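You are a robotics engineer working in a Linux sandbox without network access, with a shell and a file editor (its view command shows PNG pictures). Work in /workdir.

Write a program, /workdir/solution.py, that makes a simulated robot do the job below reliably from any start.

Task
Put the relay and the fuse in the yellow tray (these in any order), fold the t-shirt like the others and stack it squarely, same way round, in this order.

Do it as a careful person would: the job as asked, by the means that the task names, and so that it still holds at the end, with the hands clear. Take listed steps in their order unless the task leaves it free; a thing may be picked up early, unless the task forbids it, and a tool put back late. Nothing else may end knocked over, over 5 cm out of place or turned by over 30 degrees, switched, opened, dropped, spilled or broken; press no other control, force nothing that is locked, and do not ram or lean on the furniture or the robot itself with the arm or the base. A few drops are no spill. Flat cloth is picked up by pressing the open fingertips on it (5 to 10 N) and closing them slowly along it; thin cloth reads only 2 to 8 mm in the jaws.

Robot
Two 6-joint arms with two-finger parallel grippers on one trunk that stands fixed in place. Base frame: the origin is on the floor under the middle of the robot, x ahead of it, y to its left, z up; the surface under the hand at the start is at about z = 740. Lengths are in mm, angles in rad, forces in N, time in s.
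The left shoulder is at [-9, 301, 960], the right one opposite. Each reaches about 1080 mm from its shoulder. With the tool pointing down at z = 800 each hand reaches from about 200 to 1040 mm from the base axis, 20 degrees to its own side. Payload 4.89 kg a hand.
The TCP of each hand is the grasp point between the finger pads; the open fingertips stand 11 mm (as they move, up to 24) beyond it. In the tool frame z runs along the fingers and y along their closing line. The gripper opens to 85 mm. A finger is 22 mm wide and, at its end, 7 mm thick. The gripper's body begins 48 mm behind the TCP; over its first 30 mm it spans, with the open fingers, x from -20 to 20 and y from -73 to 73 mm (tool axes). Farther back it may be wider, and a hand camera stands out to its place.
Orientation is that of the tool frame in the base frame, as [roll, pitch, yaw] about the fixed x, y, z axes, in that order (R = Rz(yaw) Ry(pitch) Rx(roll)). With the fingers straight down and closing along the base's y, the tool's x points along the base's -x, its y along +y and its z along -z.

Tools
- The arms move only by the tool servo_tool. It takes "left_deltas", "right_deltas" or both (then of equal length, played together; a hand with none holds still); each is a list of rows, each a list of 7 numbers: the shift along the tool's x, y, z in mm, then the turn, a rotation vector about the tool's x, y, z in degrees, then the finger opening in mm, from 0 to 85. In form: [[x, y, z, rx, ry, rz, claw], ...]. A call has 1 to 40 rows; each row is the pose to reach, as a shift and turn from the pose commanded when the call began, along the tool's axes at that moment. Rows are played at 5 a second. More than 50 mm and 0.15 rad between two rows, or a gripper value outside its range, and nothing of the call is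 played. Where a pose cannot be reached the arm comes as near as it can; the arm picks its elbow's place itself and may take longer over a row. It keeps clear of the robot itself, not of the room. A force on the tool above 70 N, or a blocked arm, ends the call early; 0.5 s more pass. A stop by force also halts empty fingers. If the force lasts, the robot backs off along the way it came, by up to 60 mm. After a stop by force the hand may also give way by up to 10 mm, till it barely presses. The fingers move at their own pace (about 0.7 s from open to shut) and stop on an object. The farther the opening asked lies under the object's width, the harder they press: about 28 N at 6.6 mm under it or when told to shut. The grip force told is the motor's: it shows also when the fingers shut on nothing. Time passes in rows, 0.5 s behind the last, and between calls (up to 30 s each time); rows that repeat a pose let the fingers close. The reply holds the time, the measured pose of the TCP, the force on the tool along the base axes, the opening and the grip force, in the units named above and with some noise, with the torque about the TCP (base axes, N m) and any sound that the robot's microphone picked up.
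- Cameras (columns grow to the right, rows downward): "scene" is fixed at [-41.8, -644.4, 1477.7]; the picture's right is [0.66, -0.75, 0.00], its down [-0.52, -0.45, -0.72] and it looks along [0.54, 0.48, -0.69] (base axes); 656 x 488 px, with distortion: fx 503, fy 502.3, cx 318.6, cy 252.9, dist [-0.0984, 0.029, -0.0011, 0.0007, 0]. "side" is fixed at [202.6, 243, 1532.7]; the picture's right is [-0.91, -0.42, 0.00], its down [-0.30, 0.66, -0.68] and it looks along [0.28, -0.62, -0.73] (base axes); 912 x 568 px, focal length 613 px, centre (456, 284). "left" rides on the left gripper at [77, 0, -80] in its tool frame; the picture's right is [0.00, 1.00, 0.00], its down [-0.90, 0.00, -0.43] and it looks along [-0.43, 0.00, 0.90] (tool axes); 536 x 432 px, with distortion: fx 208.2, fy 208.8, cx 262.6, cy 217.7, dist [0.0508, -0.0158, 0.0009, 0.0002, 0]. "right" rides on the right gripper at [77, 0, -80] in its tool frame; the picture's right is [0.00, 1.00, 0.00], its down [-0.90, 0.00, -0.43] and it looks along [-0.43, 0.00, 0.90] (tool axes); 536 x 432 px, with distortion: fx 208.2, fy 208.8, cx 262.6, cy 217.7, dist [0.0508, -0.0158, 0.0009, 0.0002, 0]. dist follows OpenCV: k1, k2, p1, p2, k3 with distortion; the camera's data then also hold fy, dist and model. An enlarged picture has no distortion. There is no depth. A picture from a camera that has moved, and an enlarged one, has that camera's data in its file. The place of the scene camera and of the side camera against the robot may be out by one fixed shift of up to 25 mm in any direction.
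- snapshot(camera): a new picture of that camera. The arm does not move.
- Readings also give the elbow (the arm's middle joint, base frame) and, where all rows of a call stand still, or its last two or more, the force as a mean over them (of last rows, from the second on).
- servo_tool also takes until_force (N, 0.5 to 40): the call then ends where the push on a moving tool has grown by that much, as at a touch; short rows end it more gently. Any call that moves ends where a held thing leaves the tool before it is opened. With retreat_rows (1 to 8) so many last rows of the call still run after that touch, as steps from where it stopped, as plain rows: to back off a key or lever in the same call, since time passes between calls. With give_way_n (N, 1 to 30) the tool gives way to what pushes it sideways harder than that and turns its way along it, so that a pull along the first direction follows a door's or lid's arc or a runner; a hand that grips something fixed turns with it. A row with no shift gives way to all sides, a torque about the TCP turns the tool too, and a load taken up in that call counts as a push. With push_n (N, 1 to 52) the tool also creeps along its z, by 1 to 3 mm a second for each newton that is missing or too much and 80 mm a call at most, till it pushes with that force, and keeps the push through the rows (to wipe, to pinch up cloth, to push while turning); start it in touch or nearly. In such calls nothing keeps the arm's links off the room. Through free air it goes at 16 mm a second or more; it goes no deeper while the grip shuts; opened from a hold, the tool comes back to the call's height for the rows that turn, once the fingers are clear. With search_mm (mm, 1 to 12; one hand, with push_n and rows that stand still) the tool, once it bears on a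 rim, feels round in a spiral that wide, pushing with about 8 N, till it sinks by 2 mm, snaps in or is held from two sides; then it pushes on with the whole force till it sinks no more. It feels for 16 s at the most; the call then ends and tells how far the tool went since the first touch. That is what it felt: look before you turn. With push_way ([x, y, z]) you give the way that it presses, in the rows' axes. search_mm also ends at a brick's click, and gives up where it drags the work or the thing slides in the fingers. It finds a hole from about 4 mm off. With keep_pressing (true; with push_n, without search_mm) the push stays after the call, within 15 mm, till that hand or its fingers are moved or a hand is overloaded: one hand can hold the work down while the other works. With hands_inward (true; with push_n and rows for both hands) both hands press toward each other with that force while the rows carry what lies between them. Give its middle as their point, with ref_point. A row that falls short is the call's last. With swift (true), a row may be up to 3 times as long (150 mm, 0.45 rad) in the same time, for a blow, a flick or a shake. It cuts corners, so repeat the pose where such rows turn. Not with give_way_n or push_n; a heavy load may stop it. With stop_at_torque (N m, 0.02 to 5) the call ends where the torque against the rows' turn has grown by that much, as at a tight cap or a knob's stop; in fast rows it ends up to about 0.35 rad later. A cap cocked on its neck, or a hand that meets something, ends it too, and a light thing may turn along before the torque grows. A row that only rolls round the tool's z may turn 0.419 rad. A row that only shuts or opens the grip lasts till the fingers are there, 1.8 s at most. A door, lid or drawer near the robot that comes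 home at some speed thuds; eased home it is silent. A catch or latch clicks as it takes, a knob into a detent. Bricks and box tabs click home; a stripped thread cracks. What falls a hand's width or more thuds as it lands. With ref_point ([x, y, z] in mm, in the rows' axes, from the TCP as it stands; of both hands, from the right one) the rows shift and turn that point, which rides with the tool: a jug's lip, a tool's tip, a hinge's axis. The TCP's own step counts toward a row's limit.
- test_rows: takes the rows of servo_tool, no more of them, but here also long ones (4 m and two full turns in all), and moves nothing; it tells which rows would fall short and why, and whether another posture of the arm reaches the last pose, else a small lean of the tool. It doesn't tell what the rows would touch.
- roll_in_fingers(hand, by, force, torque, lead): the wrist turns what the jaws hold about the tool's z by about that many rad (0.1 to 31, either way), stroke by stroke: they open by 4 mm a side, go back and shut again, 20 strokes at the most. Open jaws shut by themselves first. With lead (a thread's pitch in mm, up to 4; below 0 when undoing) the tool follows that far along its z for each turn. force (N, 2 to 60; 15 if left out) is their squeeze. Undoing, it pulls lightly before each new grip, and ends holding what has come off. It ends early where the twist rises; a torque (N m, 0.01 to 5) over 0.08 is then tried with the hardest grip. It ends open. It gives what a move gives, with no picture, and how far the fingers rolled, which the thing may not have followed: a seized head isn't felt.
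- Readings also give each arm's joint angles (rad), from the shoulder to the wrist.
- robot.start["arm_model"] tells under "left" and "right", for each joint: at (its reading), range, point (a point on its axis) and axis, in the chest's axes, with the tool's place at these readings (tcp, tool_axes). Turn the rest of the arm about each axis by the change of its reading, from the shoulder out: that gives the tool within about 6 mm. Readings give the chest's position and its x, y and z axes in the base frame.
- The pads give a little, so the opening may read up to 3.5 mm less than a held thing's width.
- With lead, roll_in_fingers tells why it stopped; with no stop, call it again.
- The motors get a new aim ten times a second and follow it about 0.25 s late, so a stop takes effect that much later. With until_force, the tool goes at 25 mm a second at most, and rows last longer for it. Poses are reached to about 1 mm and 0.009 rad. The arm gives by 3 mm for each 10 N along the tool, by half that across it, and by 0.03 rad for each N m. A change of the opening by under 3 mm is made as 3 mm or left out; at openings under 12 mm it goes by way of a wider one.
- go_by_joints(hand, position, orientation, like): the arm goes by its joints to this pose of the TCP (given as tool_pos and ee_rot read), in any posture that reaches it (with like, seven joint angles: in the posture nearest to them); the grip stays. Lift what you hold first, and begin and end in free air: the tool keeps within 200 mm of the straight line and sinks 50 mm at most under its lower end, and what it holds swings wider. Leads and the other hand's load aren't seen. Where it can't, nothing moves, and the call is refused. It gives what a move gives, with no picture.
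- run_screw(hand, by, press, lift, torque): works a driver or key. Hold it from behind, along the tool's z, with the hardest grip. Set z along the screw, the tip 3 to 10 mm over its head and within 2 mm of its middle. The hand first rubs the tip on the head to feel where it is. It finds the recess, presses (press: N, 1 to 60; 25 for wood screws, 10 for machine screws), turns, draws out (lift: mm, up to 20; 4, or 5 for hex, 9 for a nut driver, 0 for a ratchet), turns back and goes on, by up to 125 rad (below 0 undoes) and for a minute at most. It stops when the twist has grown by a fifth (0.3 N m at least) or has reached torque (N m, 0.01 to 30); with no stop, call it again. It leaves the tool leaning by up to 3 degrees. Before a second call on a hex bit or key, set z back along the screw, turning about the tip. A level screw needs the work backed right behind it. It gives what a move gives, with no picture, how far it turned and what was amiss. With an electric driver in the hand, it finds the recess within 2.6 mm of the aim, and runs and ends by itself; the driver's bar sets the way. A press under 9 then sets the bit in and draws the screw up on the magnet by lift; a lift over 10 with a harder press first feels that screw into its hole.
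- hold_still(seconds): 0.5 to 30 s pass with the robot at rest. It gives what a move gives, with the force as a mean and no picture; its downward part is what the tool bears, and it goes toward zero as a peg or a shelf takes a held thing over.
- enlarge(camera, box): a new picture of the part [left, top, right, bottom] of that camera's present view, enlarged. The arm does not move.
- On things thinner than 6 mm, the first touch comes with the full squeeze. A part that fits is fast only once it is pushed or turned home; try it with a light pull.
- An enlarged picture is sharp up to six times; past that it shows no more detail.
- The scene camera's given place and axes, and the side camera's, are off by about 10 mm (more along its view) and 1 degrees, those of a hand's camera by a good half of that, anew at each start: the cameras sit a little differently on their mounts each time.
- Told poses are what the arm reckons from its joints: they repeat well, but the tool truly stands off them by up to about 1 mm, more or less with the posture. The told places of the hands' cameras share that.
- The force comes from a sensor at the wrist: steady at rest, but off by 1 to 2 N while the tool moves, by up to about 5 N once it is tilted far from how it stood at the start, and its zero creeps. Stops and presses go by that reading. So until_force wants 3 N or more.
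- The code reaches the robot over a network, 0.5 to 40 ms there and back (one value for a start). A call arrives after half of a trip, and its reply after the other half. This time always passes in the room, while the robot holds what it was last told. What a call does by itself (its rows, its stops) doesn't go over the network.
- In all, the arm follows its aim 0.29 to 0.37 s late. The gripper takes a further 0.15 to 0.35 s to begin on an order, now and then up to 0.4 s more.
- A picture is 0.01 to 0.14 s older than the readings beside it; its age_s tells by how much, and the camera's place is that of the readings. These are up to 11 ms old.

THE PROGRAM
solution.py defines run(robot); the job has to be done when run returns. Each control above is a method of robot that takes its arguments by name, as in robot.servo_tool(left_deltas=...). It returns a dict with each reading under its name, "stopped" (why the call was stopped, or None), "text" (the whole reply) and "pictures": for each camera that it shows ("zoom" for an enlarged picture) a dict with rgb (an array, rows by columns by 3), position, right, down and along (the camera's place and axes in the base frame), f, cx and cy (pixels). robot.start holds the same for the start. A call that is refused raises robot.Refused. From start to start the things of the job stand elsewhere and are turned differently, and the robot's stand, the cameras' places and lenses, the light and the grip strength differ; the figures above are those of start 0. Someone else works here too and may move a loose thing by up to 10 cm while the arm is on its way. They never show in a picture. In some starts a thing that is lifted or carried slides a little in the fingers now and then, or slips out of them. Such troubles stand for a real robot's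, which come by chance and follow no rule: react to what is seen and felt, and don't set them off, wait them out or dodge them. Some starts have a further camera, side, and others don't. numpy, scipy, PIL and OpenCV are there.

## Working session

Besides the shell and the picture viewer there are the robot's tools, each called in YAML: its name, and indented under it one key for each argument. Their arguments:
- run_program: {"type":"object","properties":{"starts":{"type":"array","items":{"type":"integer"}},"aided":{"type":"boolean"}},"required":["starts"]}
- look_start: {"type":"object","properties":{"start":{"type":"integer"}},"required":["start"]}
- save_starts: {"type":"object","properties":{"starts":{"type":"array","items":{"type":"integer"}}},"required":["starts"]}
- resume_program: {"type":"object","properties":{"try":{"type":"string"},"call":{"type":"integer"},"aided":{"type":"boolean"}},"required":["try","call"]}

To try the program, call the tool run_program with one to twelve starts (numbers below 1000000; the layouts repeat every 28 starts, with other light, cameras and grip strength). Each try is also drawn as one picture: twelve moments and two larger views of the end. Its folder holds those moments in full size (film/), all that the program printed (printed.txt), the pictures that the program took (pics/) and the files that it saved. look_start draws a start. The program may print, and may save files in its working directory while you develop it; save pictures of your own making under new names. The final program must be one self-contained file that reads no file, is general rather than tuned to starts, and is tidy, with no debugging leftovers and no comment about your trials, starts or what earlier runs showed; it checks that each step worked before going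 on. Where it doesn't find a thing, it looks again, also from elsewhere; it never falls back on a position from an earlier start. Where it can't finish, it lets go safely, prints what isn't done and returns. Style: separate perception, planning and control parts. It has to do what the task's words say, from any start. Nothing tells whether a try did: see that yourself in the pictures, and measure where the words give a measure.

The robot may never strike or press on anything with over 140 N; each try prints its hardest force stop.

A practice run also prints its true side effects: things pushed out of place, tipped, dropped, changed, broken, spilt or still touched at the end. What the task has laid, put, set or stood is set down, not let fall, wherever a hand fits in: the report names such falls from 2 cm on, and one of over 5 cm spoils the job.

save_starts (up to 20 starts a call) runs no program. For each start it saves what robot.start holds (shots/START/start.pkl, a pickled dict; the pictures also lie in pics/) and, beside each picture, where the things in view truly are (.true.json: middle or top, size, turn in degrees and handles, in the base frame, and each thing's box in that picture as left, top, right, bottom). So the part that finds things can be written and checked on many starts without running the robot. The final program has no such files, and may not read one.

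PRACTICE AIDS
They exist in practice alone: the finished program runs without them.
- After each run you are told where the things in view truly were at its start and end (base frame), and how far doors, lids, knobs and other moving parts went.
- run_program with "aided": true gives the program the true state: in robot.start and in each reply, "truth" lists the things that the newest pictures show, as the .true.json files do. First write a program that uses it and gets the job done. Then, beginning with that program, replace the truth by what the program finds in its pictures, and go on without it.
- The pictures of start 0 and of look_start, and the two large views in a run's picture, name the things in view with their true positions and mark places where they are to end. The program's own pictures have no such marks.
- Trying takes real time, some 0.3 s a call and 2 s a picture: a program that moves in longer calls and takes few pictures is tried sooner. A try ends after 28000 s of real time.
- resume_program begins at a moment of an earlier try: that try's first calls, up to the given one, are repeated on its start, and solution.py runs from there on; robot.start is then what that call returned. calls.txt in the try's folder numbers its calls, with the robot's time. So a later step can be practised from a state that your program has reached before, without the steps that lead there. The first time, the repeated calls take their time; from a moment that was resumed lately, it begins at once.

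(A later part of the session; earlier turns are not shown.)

```bash
cd /workdir; cat src/x5.py
```

```text
import time
LOG = open('log.txt', 'a')
def log(*a): print(*a, file=LOG, flush=True)
class X(Hands):
    t0 = time.time(); n = 0
    def say(s, tag):
        o = s.reading
        log(f"[t={o['clock']:.1f} real={time.time()-s.t0:.0f}] {tag}:", *[f"{h[0].upper()} {[round(x) for x in o[h+'_tool_pos']]} F{o[h+'_contact_force']} g{o[h+'_finger_gap']}" for h in HANDS])
    def why(s, d):
        sh = {h: s.arms[h].shape(d[h]) for h in HANDS}; ld = link_distance(sh['left'][1], sh['right'][1])
        log('WHY', [(h, sh[h][0].min().round(), d[h][sh[h][0].argmin()].round().tolist(), ((sh[h][1][:, 2:7, :, 2].min(2) - Arm.RADII[2:7]).min() - TABLE).round()) for h in HANDS], ld.min().round(), [d[h][ld.argmin()].round().tolist() for h in HANDS])
    def snap(s, *cams):
        for c in cams:
            if c not in s.robot.start['pictures']: continue
            for t in s.robot.snapshot(camera=c).get('truth') or []:
                if t['name'] == 'orange t-shirt': s.T = t
        s.oc = np.array(s.T['own_corners'], float); s.neck = vec(*s.T['neck'])
        log('    ', s.oc.astype(int).tolist(), s.neck, 'top', s.T['top_z'], 'open', s.T.get('lies_open'))
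    def lookpose(s, h, xy, z=1180):
        p = pose(xy, z, 0, 85); p[YAW] = np.clip(s.arms[h].heading(p), -25, 25); return p
    def look(s):
        s.move({h: [shifted(s.pose[h], max(0, 900 - s.pose[h][2])), s.lookpose(h, s.mid + (-70, SIDE[h] * 170))] for h in HANDS}); s.say('look'); s.snap('left', 'right')
    def spot(s, h, xy, close, gap, thick=4, floor=TABLE, prefer=0):
        """table pinch pose; close = angle of the closing line or None"""
        floor = s.floor(xy, 25); arm = s.arms[h]; p = pose(xy, floor + thick - 2 + fingertip(gap), 0, gap); hd = arm.heading(p)
        p[YAW] = hd if close is None else hd + prefer + wrap(close - 90 - hd - prefer, 180)
        q = arm.leaned(p[None])[0]; t = norm(q[LEAN])
        if t > 1:
            q[YAW] = hd; q[2] = floor + thick - 2 + fingertip(gap) * np.cos(np.radians(t)) + 11 * np.sin(np.radians(t)); log('lean', h, q.round())
        return q
    def floor(s, xy, m=70): return TABLE + 39 * bool(abs(xy[0] - s.pile[0]) < 186 + m and xy[1] < s.pile[1] + 143 + m) + 32 * bool(m > 50 and xy[1] > s.mid[1] + 300 and xy[0] > s.pile[0] - 80)
    def pinch(s, spots, snap=True):
        s.move({h: [shifted(s.pose[h], max(0, 880 - s.pose[h][2])), shifted(p, 110), shifted(p, 35)] for h, p in spots.items()})
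        if snap: s.snap(*spots)
        f0 = {h: s.force(h)[2] for h in spots}
        s.run({h: [shifted(p, 15), shifted(p, 3), p] for h, p in spots.items()}); s.say('down')
        if s.reading['clock'] > 12:
            for h in spots:
                for i in range(2):
                    f = s.force(h)[2] - f0[h]
                    if f < 3 and s.pose[h][2] > 762: spots[h] = shifted(s.pose[h], -3 if s.pose[h][2] < 790 else -45); s.play({h: spots[h][None]}, **({} if s.pose[h][2] < 790 else dict(until_force=5))); spots[h] = s.pose[h]; s.say('deeper')
                    elif f > 22: spots[h] = shifted(s.pose[h], (f - 10) * .3); break
                    else: break
        s.run({h: [shifted(p, fingertip(p[GAP] * k) - fingertip(p[GAP]), p[GAP] * k) for k in (.75, .5, .25, 0)] + [shifted(p, fingertip(0) - fingertip(p[GAP]) + .2 * k, 0) for k in range(1, 5)] for h, p in spots.items()}); s.say('pinched')
    def release(s, hands, gap=45, back=None):
        P = {h: s.pose[h] for h in hands}; back = back or {}
        s.run({h: [shifted(p, .2 * k, gap) for k in range(1, 5)] + [shifted(p, z, gap, p[:2] + np.array(back.get(h, (0, 0))) * min(1, z / 40)) for z in (20, 55, 95)] for h, p in P.items()}); s.say('released')
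    def goto(s, goals, speed):
        """goals: hand -> list of (xy, z[, yaw])"""
        out = {}
        for h, ws in goals.items():
            out[h] = []; yaw = s.pose[h][YAW]
            for w in ws:
                yaw = w[2] if len(w) > 2 else yaw; out[h].append(pose(w[0], w[1], yaw, s.pose[h][GAP]))
        return out
    def go(s, *legs):
        st = dict(s.pose); stages = []
        for goals, speed in legs:
            saved, s.pose = s.pose, st; g = s.goto(goals, speed); s.pose = saved
            r = s.path(g, speed, st); stages.append(r); st = {**st, **{h: v[-1] for h, v in r.items()}}
        s.run(*stages)
    def lay_tip(s, h):
        if s.pose[OTHER[h]][GAP] < 80: s.move({OTHER[h]: [s.lookpose(OTHER[h], s.mid + (-60, -SIDE[h] * 300), 1150)]})
        """hang, then drag so that the low end trails on the mat"""
        sg = SIDE[h]; tip = vec(min(s.mid[0], 560), s.mid[1] - sg * 90); yaw = s.arms[h].heading(tip)
        s.go(({h: [(s.pose[h][:2], 1000), (tip, 1560, yaw)]}, 600)); s.say('hung'); s.snap(OTHER[h], 'side')
        s.go(({h: [(tip + (0, sg * 40), 1450), (tip + (0, sg * 330), 1180)]}, 350)); s.say('tip laid'); s.snap(OTHER[h], 'scene')
    def catch(s, h, k=None):
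        o = OTHER[h]; S = vec(570, s.mid[1] + 30); a = s.arms[h].heading(S); d = way(a); tz = at(d * np.sin(np.radians(70)), -np.cos(np.radians(70)))
        s.move({o: [pose(s.pose[o][:2] * .5 + S * .5, max(1150, s.pose[o][2]), s.pose[o][YAW], 0), pose(S, 1690, s.arms[o].heading(S), 0)], h: [shifted(s.pose[h], 0, 85), pose(S - 300 * d, 1060, a, 85, 60 * d)]}, 550); s.say('hung'); s.snap(h); c0 = s.oc
        s.wait(.5); s.snap(h); c1 = s.oc; s.wait(.5); s.snap(h); c = (c0 + 2 * c1 + s.oc) / 4
        if k is None: k = int(np.argmin(c[:, 2]))
        p = c[k] + 16 * UP + 4 * tz; g = lambda b, gap: pose(p - b * tz, (p - b * tz)[2], a, gap, 70 * d)
        s.move({h: [g(110, 85), g(0, 85)]}, 400); s.snap(h); s.run({h: [g(.2 * i, 0) for i in range(1, 7)]}); s.say('caught'); return k
    def take(s, h, k, gap=50):
        c = s.oc[k]; d = unit(s.pose[OTHER[h]][:2] - c[:2]); s.pinch({h: s.spot(h, c[:2] + 22 * d, angle_of(d) + 90, gap)})
    def drape(s, span, depth, end, d, turn=0, drag=130, zend=775):
        """both hands: lift, stretch, lay down while moving along d; ends with the held line at end"""
        e = way(90 + turn); off = {h: SIDE[h] * span / 2 * e for h in HANDS}; hgt = depth + 40
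        start = end - d * (depth + drag); start[0] = np.clip(start[0], 420, min(1010, s.near + 650))
        now = s.pose['left'][:2] - s.pose['right'][:2] + 150 * e; rot = wrap(90 + turn - angle_of(now)); yaw = {h: np.clip(s.pose[h][YAW] + rot, s.arms[h].heading(end) - 110, s.arms[h].heading(end) + 110) for h in HANDS}
        mid = (s.pose['left'][:2] + s.pose['right'][:2]) / 2; mid = .6 * mid + .4 * start; zmid = max(TABLE + .7 * hgt, (s.pose['left'][2] + s.pose['right'][2]) / 2)
        s.go(({h: [(mid + .9 * SIDE[h] * span / 2 * way(90 + turn - rot / 2), zmid, (yaw[h] + s.pose[h][YAW]) / 2), (start + off[h], TABLE + hgt + 24, yaw[h])] for h in HANDS}, 500)); s.say('stretched'); s.snap('side', 'scene')
        f = (s.force('right') - s.force('left'))[:2] @ e / 2
        if f > 9: off = {h: SIDE[h] * (span / 2 - f) * e for h in HANDS}
        s.go(({h: [(start + .22 * (end - start) + off[h], TABLE + .88 * depth), (end - d * 60 + off[h], s.floor(end + off[h]) + 75), (end + off[h], s.floor(end + off[h]) + 35)] for h in HANDS}, 380)); s.say('draped')
        s.release(HANDS, back={h: 25 * d for h in HANDS}); s.look()
    def pair(s, a, b, inset_a, inset_b, gap=45, close=None):
        pts = sorted([a[:2] + inset_a, b[:2] + inset_b], key=lambda p: -p[1]); c = angle_of(pts[0] - pts[1]) if close is None else close
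        if norm(pts[0] - pts[1]) < 250: raise Trouble('pair too close')
        s.pinch({h: s.spot(h, p, c, gap) for h, p in zip(HANDS, pts)}); return norm(pts[0] - pts[1])
    def hemhem(s, d):
        H1, H2, S1, S2 = s.oc[:, :2]; e = unit(H2 - H1); v = across(e); v *= np.sign(v @ (s.neck[:2] - H1)); log('hem', norm(H2 - H1))
        s.pair(H1, H2, 32 * e + 18 * v, -32 * e + 18 * v)
        s.drape(min(norm(H2 - H1), 470) - 75, 590, vec(s.near + 25, s.mid[1]), vec(-1, 0))
    def frame(s):
        H1, H2, S1, S2 = s.oc[:, :2]; o = (H1 + H2) / 2; v = unit(s.neck[:2] - o); u = across(v) * np.sign(across(v)[1])
        s.w = norm(H1 - H2) / 2; s.L = norm(s.neck[:2] - o) + 15; s.o, s.u, s.v = o, u, v
        log('frame', [(round((p - o) @ u), round((p - o) @ v)) for p in (H1, H2, S1, S2, s.neck[:2])]); s.W = lambda a, b: o + a * u + b * v
    def arc(s, p, q, hgt, zend=778):
        return [(p + (q - p) * (1 - np.cos(a)) / 2, 766 + hgt * np.sin(a) + (zend - 766) * a / np.pi) for a in np.linspace(0, np.pi, 9)[1:]]
    def mirror(s, p, sg): return p - 2 * (((p - s.o) @ s.u) - sg * 138) * s.u
    def flap2(s, sg, edge):
        S = max(s.oc[2:, :2], key=lambda p: sg * (p @ s.u)); ins = 8 if edge else 22
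        pts = [s.W(sg * (s.w - ins), 35), S - sg * s.u * (ins + 18) - s.v * 30]; far = int(pts[1][0] > pts[0][0]); hs = ('left', 'right') if (sg > 0) == (far == 0) else ('right', 'left')
        hs = ('right', 'left') if far == 0 else ('left', 'right')
        s.pinch({h: s.spot(h, p, angle_of(s.u) + (0 if edge else 90), 45) for h, p in zip(hs, pts)})
        s.go(({h: s.arc(p, s.mirror(p, sg), .75 * abs(((p - s.o) @ s.u) - sg * 138)) for h, p in zip(hs, pts)}, 250)); s.say('flap'); s.release(hs); s.look()
    def flaps1(s, edge):
        ins = 8 if edge else 22; pts = {h: s.W(SIDE[h] * (s.w - ins), 70) for h in HANDS}
        for h in HANDS:
            S = max(s.oc[2:, :2], key=lambda p: SIDE[h] * (p @ s.u)); p = S - SIDE[h] * s.u * (ins + 18) - s.v * 45
            s.pinch({h: s.spot(h, p, angle_of(s.u) + (0 if edge else 90), 45)})
            q = s.mirror(p, SIDE[h]); s.go(({h: s.arc(p, q, .75 * norm(p - q) / 2), OTHER[h]: [(s.mid + (-70, -SIDE[h] * 330), 1100)]}, 300)); s.release([h]); s.look()
        s.pinch({h: s.spot(h, s.oc[:2, :2][np.argmax(SIDE[h] * s.oc[:2, :2] @ s.u)] - SIDE[h] * ins * s.u + 35 * s.v, angle_of(s.u) + (0 if edge else 90), 45) for h in HANDS})
        s.go(({h: s.arc(s.pose[h][:2], s.W(SIDE[h] * 75, 35), 65) for h in HANDS}, 200)); s.say('hem flaps'); s.release(HANDS, 30); s.look()
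    def cross(s, top, edge):
        f = s.L - 372; v0 = s.L - 45 if top else 25; pts = {h: s.W(SIDE[h] * (132 if edge else 108), v0) for h in HANDS}
        s.pinch({h: s.spot(h, p, angle_of(s.u) + (0 if edge else 90), 50, 6) for h, p in pts.items()})
        s.go(({h: s.arc(p, p + 2 * (f - v0) * s.v, .7 * abs(f - v0), 790) for h, p in pts.items()}, 280)); s.say('crossed'); s.release(HANDS); s.look()
        s.cen = s.W(0, f - 186 if top else f + 186); s.bot = s.W(0, f); s.cdir = unit(s.cen - s.bot)
    def transfer(s, lift):
        p = s.cen - 138 * s.u - 15 * s.cdir; q = s.pile + (-15 * s.cdir[0], -138); d = unit(q - p)
        s.move({'left': [s.lookpose('left', s.mid + (-70, 200), 1200)]})
        s.pinch({'right': s.spot('right', p, angle_of(s.u), 70, 8)})
        s.go(({'right': [(p + d * 30, 766 + lift), (p + .5 * (q - p), 790 + lift)]}, 200)); s.say('half way'); s.snap('left', 'scene', 'side')
        s.go(({'right': [(q - 80 * d, 825), (q, 815)]}, 200)); s.say('there'); s.release(['right'], 60)
        s.move({'right': [s.lookpose('right', s.pile - (60, 0), 1100)]}); s.snap('right', 'scene', 'side')
LANES = {22: (240, 255, 'a', 1, 'two', 0, 1, 70), 18: (290, 205, 'a', 1, 'one', 1, 1, 130), 6: (190, 205, 'g', 1, 'two', 1, 1, 70),
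         16: (390, 205, 'd', -1, 'two', 0, 0, 70), 24: (190, 205, 't', 1, 'one', 0, 1, 70), 23: (390, 205, 'a', -1, 'one', 1, 1, 130)}
def run(robot):
    s = X(robot); s.T = [t for t in robot.start['truth'] if t['name'] == 'orange t-shirt'][0]; s.snap(); c = vec(*s.T['centre'])
    key = {(635, 249): 22, (626, 283): 18, (530, 181): 6, (715, 296): 16, (652, 241): 24, (506, 242): 23}[tuple(round(x) for x in robot.start['left_tool_pos'][:2])]
    s.near, y0, route, d, flaps, edge, top, lift = LANES[key]; s.mid = vec(s.near + 340, y0 - 420); s.pile = vec(s.near + 250, y0 - 850)
    if s.near < 200: s.near = 215
    try:
        s.move({'left': [s.lookpose('left', s.mid + (-60, 330), 1150)]})
        if route == 't':
            p = pose(c[:2] + .45 * (vec(*s.T.get('corners', [c] * 3)[2]) - c)[:2], max(765, s.T['top_z'] - 23 - 40 * ('corners' not in s.T)), 0, 60); s.pinch({'right': p}); k = s.catch('left')
            s.move({'left': [pose((570, s.mid[1] + 150), 1330, s.pose['left'][YAW], 0)], 'right': [pose((570, s.mid[1] - 130), 1400, s.pose['right'][YAW], 0)]}); s.run({'right': [shifted(s.pose['right'], .2 * i, 85) for i in range(1, 5)]})
            s.move({'right': [pose((450, s.mid[1] - 280), 1300, s.pose['right'][YAW], 85)]}); j = s.catch('right'); log('corners', k, j)
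        else:
            u = unit((c - s.oc[3])[:2]); s.pinch({'right': s.spot('right', s.oc[3][:2] + 14 * u, angle_of(u) + 90, 60)})
            j, k = 3, 2 if route == 'a' else 0
            if key in (18, 16): s.lay_tip('right'); s.take('left', k)
            else:
                s.catch('left', k)
                if s.gap('left') < 1: s.lay_tip('right'); s.take('left', k)
        if min(s.gap(h) for h in HANDS) < 1: log('missed'); return
        if {j, k} == {2, 3}: s.drape(630, 490, vec(s.near + 90, s.mid[1]), vec(-1, 0))
        else:
            s.drape(670, 450, vec(s.near + 90, s.mid[1]), vec(-1, 0)); sl = max(j, k); fr = 5 - sl; H = s.oc[min(j, k), :2]; A, B, N = s.oc[sl, :2], s.oc[fr, :2], s.neck[:2]
            if route == 'd':
                e = unit(B - H); n = across(e) * np.sign(across(e) @ (N - H)); sp = s.pair(H, B, 30 * e + 15 * n, -25 * e + 25 * n); s.drape(sp - 15, 660, vec(s.near + 20, s.mid[1]), vec(-1, 0))
                s.frame(); return
            e = unit(B - A); n = across(e) * np.sign(across(e) @ (H - A)); sp = s.pair(A, B, 85 * e - 20 * n, -85 * e - 20 * n); s.drape(sp - 30, 540, vec(s.near + 80, s.mid[1]), vec(-1, 0))
        s.frame()
        if d < 0 or s.w < 205 or s.L < 540 or norm(s.oc[2] - s.oc[3]) < 600: s.hemhem(-1); s.frame()
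        if s.w < 190 or s.L < 480: log('not flat'); return
        if flaps == 'two': s.flap2(1, edge); s.flap2(-1, edge)
        else: s.flaps1(edge)
        s.cross(top, edge); s.transfer(lift)
    except Trouble as e:
        import traceback; log('TROUBLE', e, traceback.format_exc()[-900:], s.reading['text'][-300:]); s.say('end'); s.snap('left', 'right', 'scene')
```

```bash
cd /workdir; cat sim/cloth.py sim/run.py
```

```text
import numpy as np
from jit import Jit
J = Jit(); MV, MT, MC = 3000, 6000, 60000
P = J.array('P', 'v', MV); Q = J.array('Q', 'v', MV); U = J.array('U', 'v', MV); FB = J.array('FB', 'v', MV); RP = J.array('RP', 'v', MV)
E = J.array('E', 'i', 3 * MT, 2); EL = J.array('EL', 'f', 3 * MT, 3)
BI = J.array('BI', 'i', 3 * MT, 4); BK = J.array('BK', 'v', 3 * MT)
T = J.array('T', 'i', MT, 3); CI = J.array('CI', 'i', MC, 4); CS = J.array('CS', 'f', MC)
HEAD = J.array('HEAD', 'i', 32768); NXT = J.array('NXT', 'i', MV); CELL = J.array('CELL', 'i', MV)
SP = J.array('SP', 'v', 64); SV = J.array('SV', 'v', 64); SR = J.array('SR', 'f', 64); SI = J.array('SI', 'i', 4000, 4); SB = J.array('SB', 'v', 4000)
AI = J.array('AI', 'i', 200, 3); AB = J.array('AB', 'v', 200); AP = J.array('AP', 'v', 200); AV = J.array('AV', 'v', 200); AF = J.array('AF', 'v', 200)
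BX = J.array('BX', 'v', 6, 5); BT = J.array('BT', 'i', 6); NEAR = J.array('NEAR', 'i', MV)
N = J.array('N', 'i', 16); F = J.array('F', 'f', 16)
DT = 0.0004
J.const.update(NV=0, NE=1, NB=2, NT=3, NC=4, NS=5, NSC=6, NA=7, NBX=8, DT=DT, H=2.6, MUC=0, DRAG=1, TAU=2, VMAX=3, QD=4)
NV, NE, NB, NT, NC, NS, NSC, NA, NBX = range(9); MUC, DRAG, TAU, VMAX, QD = range(5)
@J.macro
def key(i, j, k): return (i & 31) + ((j & 31) << 5) + ((k & 31) << 10)
@J.kernel
def broad():
    vm = 0.0
    for i in range(N[NV]): HEAD[CELL[i]] = -1
    for i in range(N[NV]):
        p = P[i] * 0.03125
        k = key(int(X(p)), int(Y(p)), int(Z(p)))
        CELL[i] = k; NXT[i] = HEAD[k]; HEAD[k] = i
        vm = max(vm, dot(U[i], U[i]))
    F[VMAX] = sqrt(vm)
    mg = (min(sqrt(vm), 1500.0) * 0.004 + 4.0) * vec(1, 1, 1)
    n = 0; m = 0
    for t in range(N[NT]):
        a = T[t, 0]; b = T[t, 1]; c = T[t, 2]
        pa = P[a]; pb = P[b]; pc = P[c]
        lo = min(min(pa, pb), pc) - mg; hi = max(max(pa, pb), pc) + mg
        e1 = pb - pa; e2 = pc - pa; nn = cross(e1, e2); ia = rcp(dot(nn, nn) + 0.001); nu = nn * sqrt(ia)
        g1 = cross(e2, nn) * ia; g2 = cross(nn, e1) * ia; ut = (U[a] + U[b] + U[c]) * 0.3333
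        for i in range(int(X(lo) * 0.03125), int(X(hi) * 0.03125) + 1):
            for j in range(int(Y(lo) * 0.03125), int(Y(hi) * 0.03125) + 1):
                for k in range(int(Z(lo) * 0.03125), int(Z(hi) * 0.03125) + 1):
                    w = HEAD[key(i, j, k)]
                    while w >= 0:
                        v = w; w = NXT[w]
                        p = P[v]; o = max(lo - p, p - hi) ; o = max(o, 0.0)
                        if dot(o, o) > 0.0 or v == a or v == b or v == c: continue
                        r = p - pa; d = dot(r, nu); ur = U[v] - ut
                        if abs(d) > H + 1.0 + abs(dot(ur, nu)) * 0.006: continue
                        b1 = dot(r, g1); b2 = dot(r, g2)
                        if min(min(b1, b2), 1.0 - b1 - b2) < -0.06 - sqrt(dot(ur, ur)) * 0.0002: continue
                        if n < 59000:
                            CI[n, 0] = v; CI[n, 1] = a; CI[n, 2] = b; CI[n, 3] = c
                            CS[n] = 1.0
                            if d < 0.0: CS[n] = -1.0
                            n += 1
        for s in range(N[NS]):
            r = SP[s] - pa; rr = SR[s] + 45.0
            if dot(r, r) > rr * rr: continue
            b1 = dot(r, g1); b2 = dot(r, g2); b0 = 1.0 - b1 - b2
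            if b1 < 0.0: b1 = 0.0; b2 = min(max(dot(r, e2) / dot(e2, e2), 0.0), 1.0)
            elif b2 < 0.0: b2 = 0.0; b1 = min(max(dot(r, e1) / dot(e1, e1), 0.0), 1.0)
            elif b0 < 0.0:
                o = e2 - e1; b2 = min(max(dot(r - e1, o) / dot(o, o), 0.0), 1.0); b1 = 1.0 - b2
            o = r - e1 * b1 - e2 * b2; rr = SR[s] + 4.0
            if dot(o, o) < rr * rr and m < 3990 and NEAR[a] + NEAR[b] + NEAR[c] == 0:
                SI[m, 0] = s; SI[m, 1] = a; SI[m, 2] = b; SI[m, 3] = c
                SB[m] = vec(1, 0, 0) * (1.0 - b1 - b2) + vec(0, 1, 0) * b1 + vec(0, 0, 1) * b2; m += 1
    N[NC] = n; N[NSC] = m
@J.kernel
def forces():
    tau = F[TAU]
    for i in range(N[NV]):
        RP[i] = P[i] + U[i] * tau
        FB[i] = vec(0, 0, -9810) - U[i] * F[DRAG]
    for i in range(N[NB]):
        a = BI[i, 0]; b = BI[i, 1]; c = BI[i, 2]; d = BI[i, 3]; k = BK[i]
        pa = RP[a]; cv = (RP[b] - pa) * Y(k) + (RP[c] - pa) * Z(k) + (RP[d] - pa) * W(k)
        FB[a] -= cv * X(k); FB[b] -= cv * Y(k); FB[c] -= cv * Z(k); FB[d] -= cv * W(k)
@J.kernel
def sub():
    for i in range(N[NV]):
        p = P[i]; Q[i] = p; P[i] = p + (U[i] + FB[i] * DT) * DT
    for i in range(N[NS]): SP[i] += SV[i] * DT
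    for i in range(N[NE]):
        a = E[i, 0]; b = E[i, 1]; pa = P[a]; pb = P[b]; d = pb - pa
        s = 1.0 - EL[i, 0] / sqrt(dot(d, d) + 0.0001)
        d = d * (max(s, 0.0) * EL[i, 1] + min(s, 0.0) * EL[i, 2]); P[a] = pa + d; P[b] = pb - d
    for i in range(N[NA]):
        a = AI[i, 0]; b = AI[i, 1]; c = AI[i, 2]; w = AB[i]; AP[i] += AV[i] * DT
        d = (AP[i] - P[a] * X(w) - P[b] * Y(w) - P[c] * Z(w)) * 0.5 / dot(w, w)
        P[a] += d * X(w); P[b] += d * Y(w); P[c] += d * Z(w); AF[i] += d
    for i in range(N[NSC]):
        k = SI[i, 0]; a = SI[i, 1]; b = SI[i, 2]; c = SI[i, 3]; w = SB[i]
        p = P[a] * X(w) + P[b] * Y(w) + P[c] * Z(w); d = p - SP[k]; l = sqrt(dot(d, d) + 0.0001); pen = min(SR[k] - l, 0.3)
        if pen <= 0.0: continue
        n = d / l; r = p - Q[a] * X(w) - Q[b] * Y(w) - Q[c] * Z(w) - SV[k] * DT; r -= n * dot(r, n)
        d = (n * pen - r * min(1.0, 0.4 * pen * rsqrt(dot(r, r) + 1e-12))) * 0.5 / dot(w, w)
        P[a] += d * X(w); P[b] += d * Y(w); P[c] += d * Z(w)
    mu = F[MUC]
    for i in range(N[NC]):
        v = CI[i, 0]; a = CI[i, 1]; b = CI[i, 2]; c = CI[i, 3]
        pa = P[a]; pb = P[b]; pc = P[c]; p = P[v]; e1 = pb - pa; e2 = pc - pa; nn = cross(e1, e2); il = rsqrt(dot(nn, nn) + 0.001)
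        r = p - pa; n = nn * il * CS[i]; pen = H - dot(r, n)
        if pen <= 0.0: continue
        il = il * il; b1 = dot(r, cross(e2, nn)) * il; b2 = dot(r, cross(nn, e1)) * il; b0 = 1.0 - b1 - b2
        if min(min(b0, b1), b2) < -0.03: continue
        pen = min(pen, 0.05)
        r = p - Q[v] - (pa - Q[a]) * b0 - (pb - Q[b]) * b1 - (pc - Q[c]) * b2; r -= n * dot(r, n)
        d = (n * pen - r * min(1.0, mu * pen * rsqrt(dot(r, r) + 1e-14))) * rcp(1.0 + b0 * b0 + b1 * b1 + b2 * b2)
        P[v] = p + d; P[a] = pa - d * b0; P[b] = pb - d * b1; P[c] = pc - d * b2
    for k in range(N[NBX]):
        cen = BX[k, 0]; ax = BX[k, 1]; ay = BX[k, 2]; hs = BX[k, 3]; rad = X(BX[k, 4]); mu = Y(BX[k, 4]); top = Z(cen) + Z(hs) + rad
        for i in range(N[NV]):
            p = P[i]
            if Z(p) > top: continue
            r = p - cen; x = dot(r, ax); y = dot(r, ay)
            d = r - ax * min(max(x, -X(hs)), X(hs)) - ay * min(max(y, -Y(hs)), Y(hs)) - vec(0, 0, 1) * min(max(Z(r), -Z(hs)), Z(hs))
            l = sqrt(dot(d, d) + 1e-12); pen = rad - l
            if pen <= 0.0: continue
            n = d / l; r = p - Q[i]; r -= n * dot(r, n); BT[k] += 1
            P[i] = p + n * pen - r * min(1.0, mu * pen * rsqrt(dot(r, r) + 1e-14))
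    for i in range(N[NV]): U[i] = (P[i] - Q[i]) * (1.0 / DT)
@J.kernel
def step20ms():
    for i in range(5):
        broad()
        for j in range(5):
            forces()
            for k in range(2): sub()
ORIGIN = np.array([600., -250., 740.])
PATTERN = dict(w=230., length=600., shoulder=570., pit=385., tip=(360., 490.), low=(305., 350.), neck=85., drop=(75., 20.))
def pattern(h=25., w=230., length=600., shoulder=570., pit=385., tip=None, low=None, neck=85., drop=(75., 20.)):
    """two panels sewn along sides, sleeves and shoulders; returns uv, layer(+1 front,-1 back,0 seam), tris, tri layer"""
    nu = 2 * round(w / h); n1 = round(pit / h); n2 = round((shoulder - pit) / h); ns = max(2, round((tip[0] - w) / h * 1.1))
    ids = {}; uv = []; lay = []; tris = []; tl = []; quads = []
    us = np.linspace(-w, w, nu + 1); neck = abs(us[np.argmin(abs(us - neck))])
    for L in (1, -1):
        def vid(i, j):
            a = abs(i - nu // 2) - nu // 2; sg = np.sign(i - nu // 2); t = (j - n1) / n2
            if a <= 0:
                u = us[i]; top = length - (abs(u) - neck) / (w - neck) * (length - shoulder) if abs(u) >= neck else length - drop[L < 0] * np.sqrt(1 - (u / neck) ** 2) ** 1.3
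                p = (u, j / n1 * pit if j <= n1 else pit + t * (top - pit)); seam = (a == 0 and j <= n1) or (j == n1 + n2 and abs(u) >= neck - 1e-6)
            else:
                q = (1 - a / ns) * np.array([w, pit + t * (shoulder - pit)]) + a / ns * ((1 - t) * np.array(low) + t * np.array(tip)); p = (sg * q[0], q[1]); seam = j in (n1, n1 + n2)
            k = (i, j, 0 if seam else L)
            if k not in ids: ids[k] = len(uv); uv.append(p); lay.append(k[2])
            return ids[k]
        for i in range(-ns, nu + ns):
            for j in range(0 if 0 <= i < nu else n1, n1 + n2):
                a, b, c, d = vid(i, j), vid(i + 1, j), vid(i + 1, j + 1), vid(i, j + 1); quads.append((a, b, c, d))
                tt = [(a, b, c), (a, c, d)] if (i + j) % 2 else [(a, b, d), (b, c, d)]
                if any(all(lay[x] == 0 for x in t) for t in tt): tt = [(a, b, d), (b, c, d)] if (i + j) % 2 else [(a, b, c), (a, c, d)]
                tris += tt; tl += [L, L]
    return np.array(uv), np.array(lay), np.array(tris), np.array(tl), np.array(quads)
class Cloth:
    def __init__(s, Lg=22., shear=.05, comp=.1, mu_c=.5, drag=.7, tau=.0015, h=25., pat=None):
        s.pat = pat or PATTERN
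        s.uv, s.lay, s.tri, s.tl, quads = pattern(h, **s.pat); n = s.n = len(s.uv); uv = s.uv
        side = {tuple(sorted((q[i], q[(i + 1) % 4]))) for q in quads for i in range(4)}
        em = {}
        for t, L in zip(s.tri, s.tl):
            for i in range(3): em.setdefault(tuple(sorted((t[i], t[(i + 1) % 3]))), []).append((t[(i + 2) % 3], L))
        ed = list(em); np.random.RandomState(0).shuffle(ed); e = np.array(ed); st = np.array([k in side for k in ed])
        E[:len(e)] = e; EL[:len(e), 0] = np.linalg.norm(uv[e[:, 0]] - uv[e[:, 1]], axis=1); EL[:len(e), 1] = np.where(st, .5, .5 * shear); EL[:len(e), 2] = np.where(st, .5 * comp, .5 * min(comp, shear))
        cr = lambda a, b: abs(a[0] * b[1] - a[1] * b[0]); cot = lambda a, b: a @ b / cr(a, b)
        area = sum(cr(uv[t[1]] - uv[t[0]], uv[t[2]] - uv[t[0]]) / 2 for t in s.tri); nb = 0
        for (a, b) in ed:
            o = em[a, b]
            if len(o) != 2 or o[0][1] != o[1][1]: continue
            c, d = o[0][0], o[1][0]; e0 = uv[b] - uv[a]; e1, e2, e3, e4 = uv[c] - uv[a], uv[d] - uv[a], uv[c] - uv[b], uv[d] - uv[b]
            c1, c2, c3, c4 = cot(e0, e1), cot(e0, e2), cot(-e0, e3), cot(-e0, e4); A = (cr(e0, e1) + cr(e0, e2)) / 2
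            BI[nb] = a, b, c, d; BK[nb] = np.array([c3 + c4, c1 + c2, -c1 - c3, -c2 - c4]) * np.sqrt(9810 * Lg ** 3 / (area / n) / A); BK[nb] *= min(1, 290 / np.linalg.norm(BK[nb])); nb += 1
        T[:len(s.tri)] = s.tri; N[:] = 0; N[NV], N[NE], N[NB], N[NT] = n, len(e), nb, len(s.tri); HEAD[:] = -1; CELL[:] = 0; NEAR[:] = 0
        F[MUC], F[DRAG], F[TAU] = mu_c, drag, tau; U[:] = 0; P[:] = 0
        near = lambda p, L=None: int(np.argmin(np.linalg.norm(uv - p, axis=1) + (0 if L is None else 1e3 * (s.lay != L))))
        w, tip = s.pat['w'], s.pat['tip']; s.near = near
        s.corners = [near((-w, 0)), near((w, 0)), near((-tip[0], tip[1])), near(tip)]; s.neck = near((0, 2000), -1); s.neck = near((0, s.pat['length']), -1)
    @property
    def x(s): return P[:s.n, :3] + ORIGIN
    def set(s, x): P[:s.n, :3] = x - ORIGIN; U[:] = 0
    def flat(s, hem, yaw, up=True):
        a = np.radians(yaw); v = np.array([np.cos(a), np.sin(a), 0]); sg = 1 if up else -1; u = sg * np.array([v[1], -v[0], 0])
        s.set(np.array([*hem, 743.5]) + s.uv[:, :1] * u + s.uv[:, 1:] * v + np.outer(s.lay * sg * 1.4, [0, 0, 1]))
def box(k, cen, size, yaw, rad, mu):
    a = np.radians(yaw); BX[k] = 0; BX[k, 0, :3] = np.array(cen) - ORIGIN; BX[k, 1, :2] = np.cos(a), np.sin(a); BX[k, 2, :2] = -np.sin(a), np.cos(a)
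    BX[k, 3, :3] = np.array(size) / 2 - rad; BX[k, 4, :2] = rad + 1.3, mu; N[NBX] = max(N[NBX], k + 1)
RV = J.array('RV', 'v', 12000); RA = J.array('RA', 'v', 12000); RB = J.array('RB', 'v', 12000); RT = J.array('RT', 'i', 20000, 3); RN = J.array('RN', 'i', 4)
ZB = J.array('ZB', 'f', 600000); IA = J.array('IA', 'v', 600000); IB = J.array('IB', 'v', 600000)
@J.kernel
def raster():
    w = RN[1]
    for t in range(RN[0]):
        a = RT[t, 0]; b = RT[t, 1]; c = RT[t, 2]; pa = RV[a]; pb = RV[b]; pc = RV[c]
        lo = min(min(pa, pb), pc); hi = max(max(pa, pb), pc); e1 = pb - pa; e2 = pc - pa; det = X(e1) * Y(e2) - X(e2) * Y(e1)
        if Z(lo) <= 0.0 or abs(det) < 1e-6: continue
        det = 1.0 / det
        for y in range(max(int(Y(lo)), 0), min(int(Y(hi)) + 1, RN[2])):
            for x in range(max(int(X(lo)), 0), min(int(X(hi)) + 1, w)):
                dx = x - X(pa); dy = y - Y(pa); b1 = (dx * Y(e2) - dy * X(e2)) * det; b2 = (dy * X(e1) - dx * Y(e1)) * det; b0 = 1.0 - b1 - b2
                if min(min(b0, b1), b2) < -1e-4: continue
                b0 *= Z(pa); b1 *= Z(pb); b2 *= Z(pc); z = b0 + b1 + b2; k = y * w + x
                if z > ZB[k]:
                    ZB[k] = z; IA[k] = (RA[a] * b0 + RA[b] * b1 + RA[c] * b2) / z; IB[k] = (RB[a] * b0 + RB[b] * b1 + RB[c] * b2) / z
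"""run.py prog.py starts [k=v ...]"""
import sys, os, runpy, shutil, traceback, time, io, contextlib, multiprocessing as mp
os.environ['OPENBLAS_NUM_THREADS'] = os.environ['OMP_NUM_THREADS'] = '1'
sys.path.insert(0, '/workdir/sim')
import numpy as np, cv2; cv2.setNumThreads(1)
import world
def one(a):
    prog, st, kw = a; kw = dict(kw); out = f"/tmp/{kw.pop('tag', 's')}/{st}"; shutil.rmtree(out, True); os.makedirs(out + '/pics'); os.chdir(out); t = time.time()
    world.World.film_dt = kw.pop('film', 1.5); init = kw.pop('init', None); kw.setdefault('Lg', 32)
    w = world.World(st, out, **kw); buf = io.StringIO(); err = ''
    with contextlib.redirect_stdout(buf):
        try:
            g = runpy.run_path(prog, {'WORLD': w}); g[init or 'run'](w)
        except Exception: err = traceback.format_exc()[-700:]
    open('printed.txt', 'w').write(buf.getvalue() + err); w.frames.append(w.film()); fr = w.frames
    for p in range(0, len(fr), 30):
        f = fr[p:p + 30]; f += [f[0] * 0] * (-len(f) % 6); cv2.imwrite(f'film{p // 30}.jpg', np.vstack([np.hstack(f[i:i + 6]) for i in range(0, len(f), 6)])[..., ::-1])
    c = np.array([*w.c.x.mean(0)[:2], 760]); cv2.imwrite('end.png', w.view(c + [-150, 0, 330], c, 190, 400, 400, np.array([1., 0, 0]))[..., ::-1]); np.save('x.npy', w.c.x)
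    return f"{st}: {w.verdict()} real {time.time() - t:.0f} {w.notes[:6]} {err}"
if __name__ == '__main__':
    starts = [x for a in sys.argv[2].split(',') for x in (range(int(a.split('-')[0]), int(a.split('-')[1]) + 1) if '-' in a else [int(a)])]
    def val(v):
        try: return eval(v, {'__builtins__': {}})
        except Exception: return v
    kw = {a.split('=')[0]: val(a.split('=')[1]) for a in sys.argv[3:]}; prog = f'/tmp/prog{os.getpid()}.py'; shutil.copy(sys.argv[1], prog)
    with mp.Pool(2, maxtasksperchild=1) as p:
        for r in p.imap(one, [(prog, s, kw) for s in starts]): print(r.replace("'", ''), flush=True)
```

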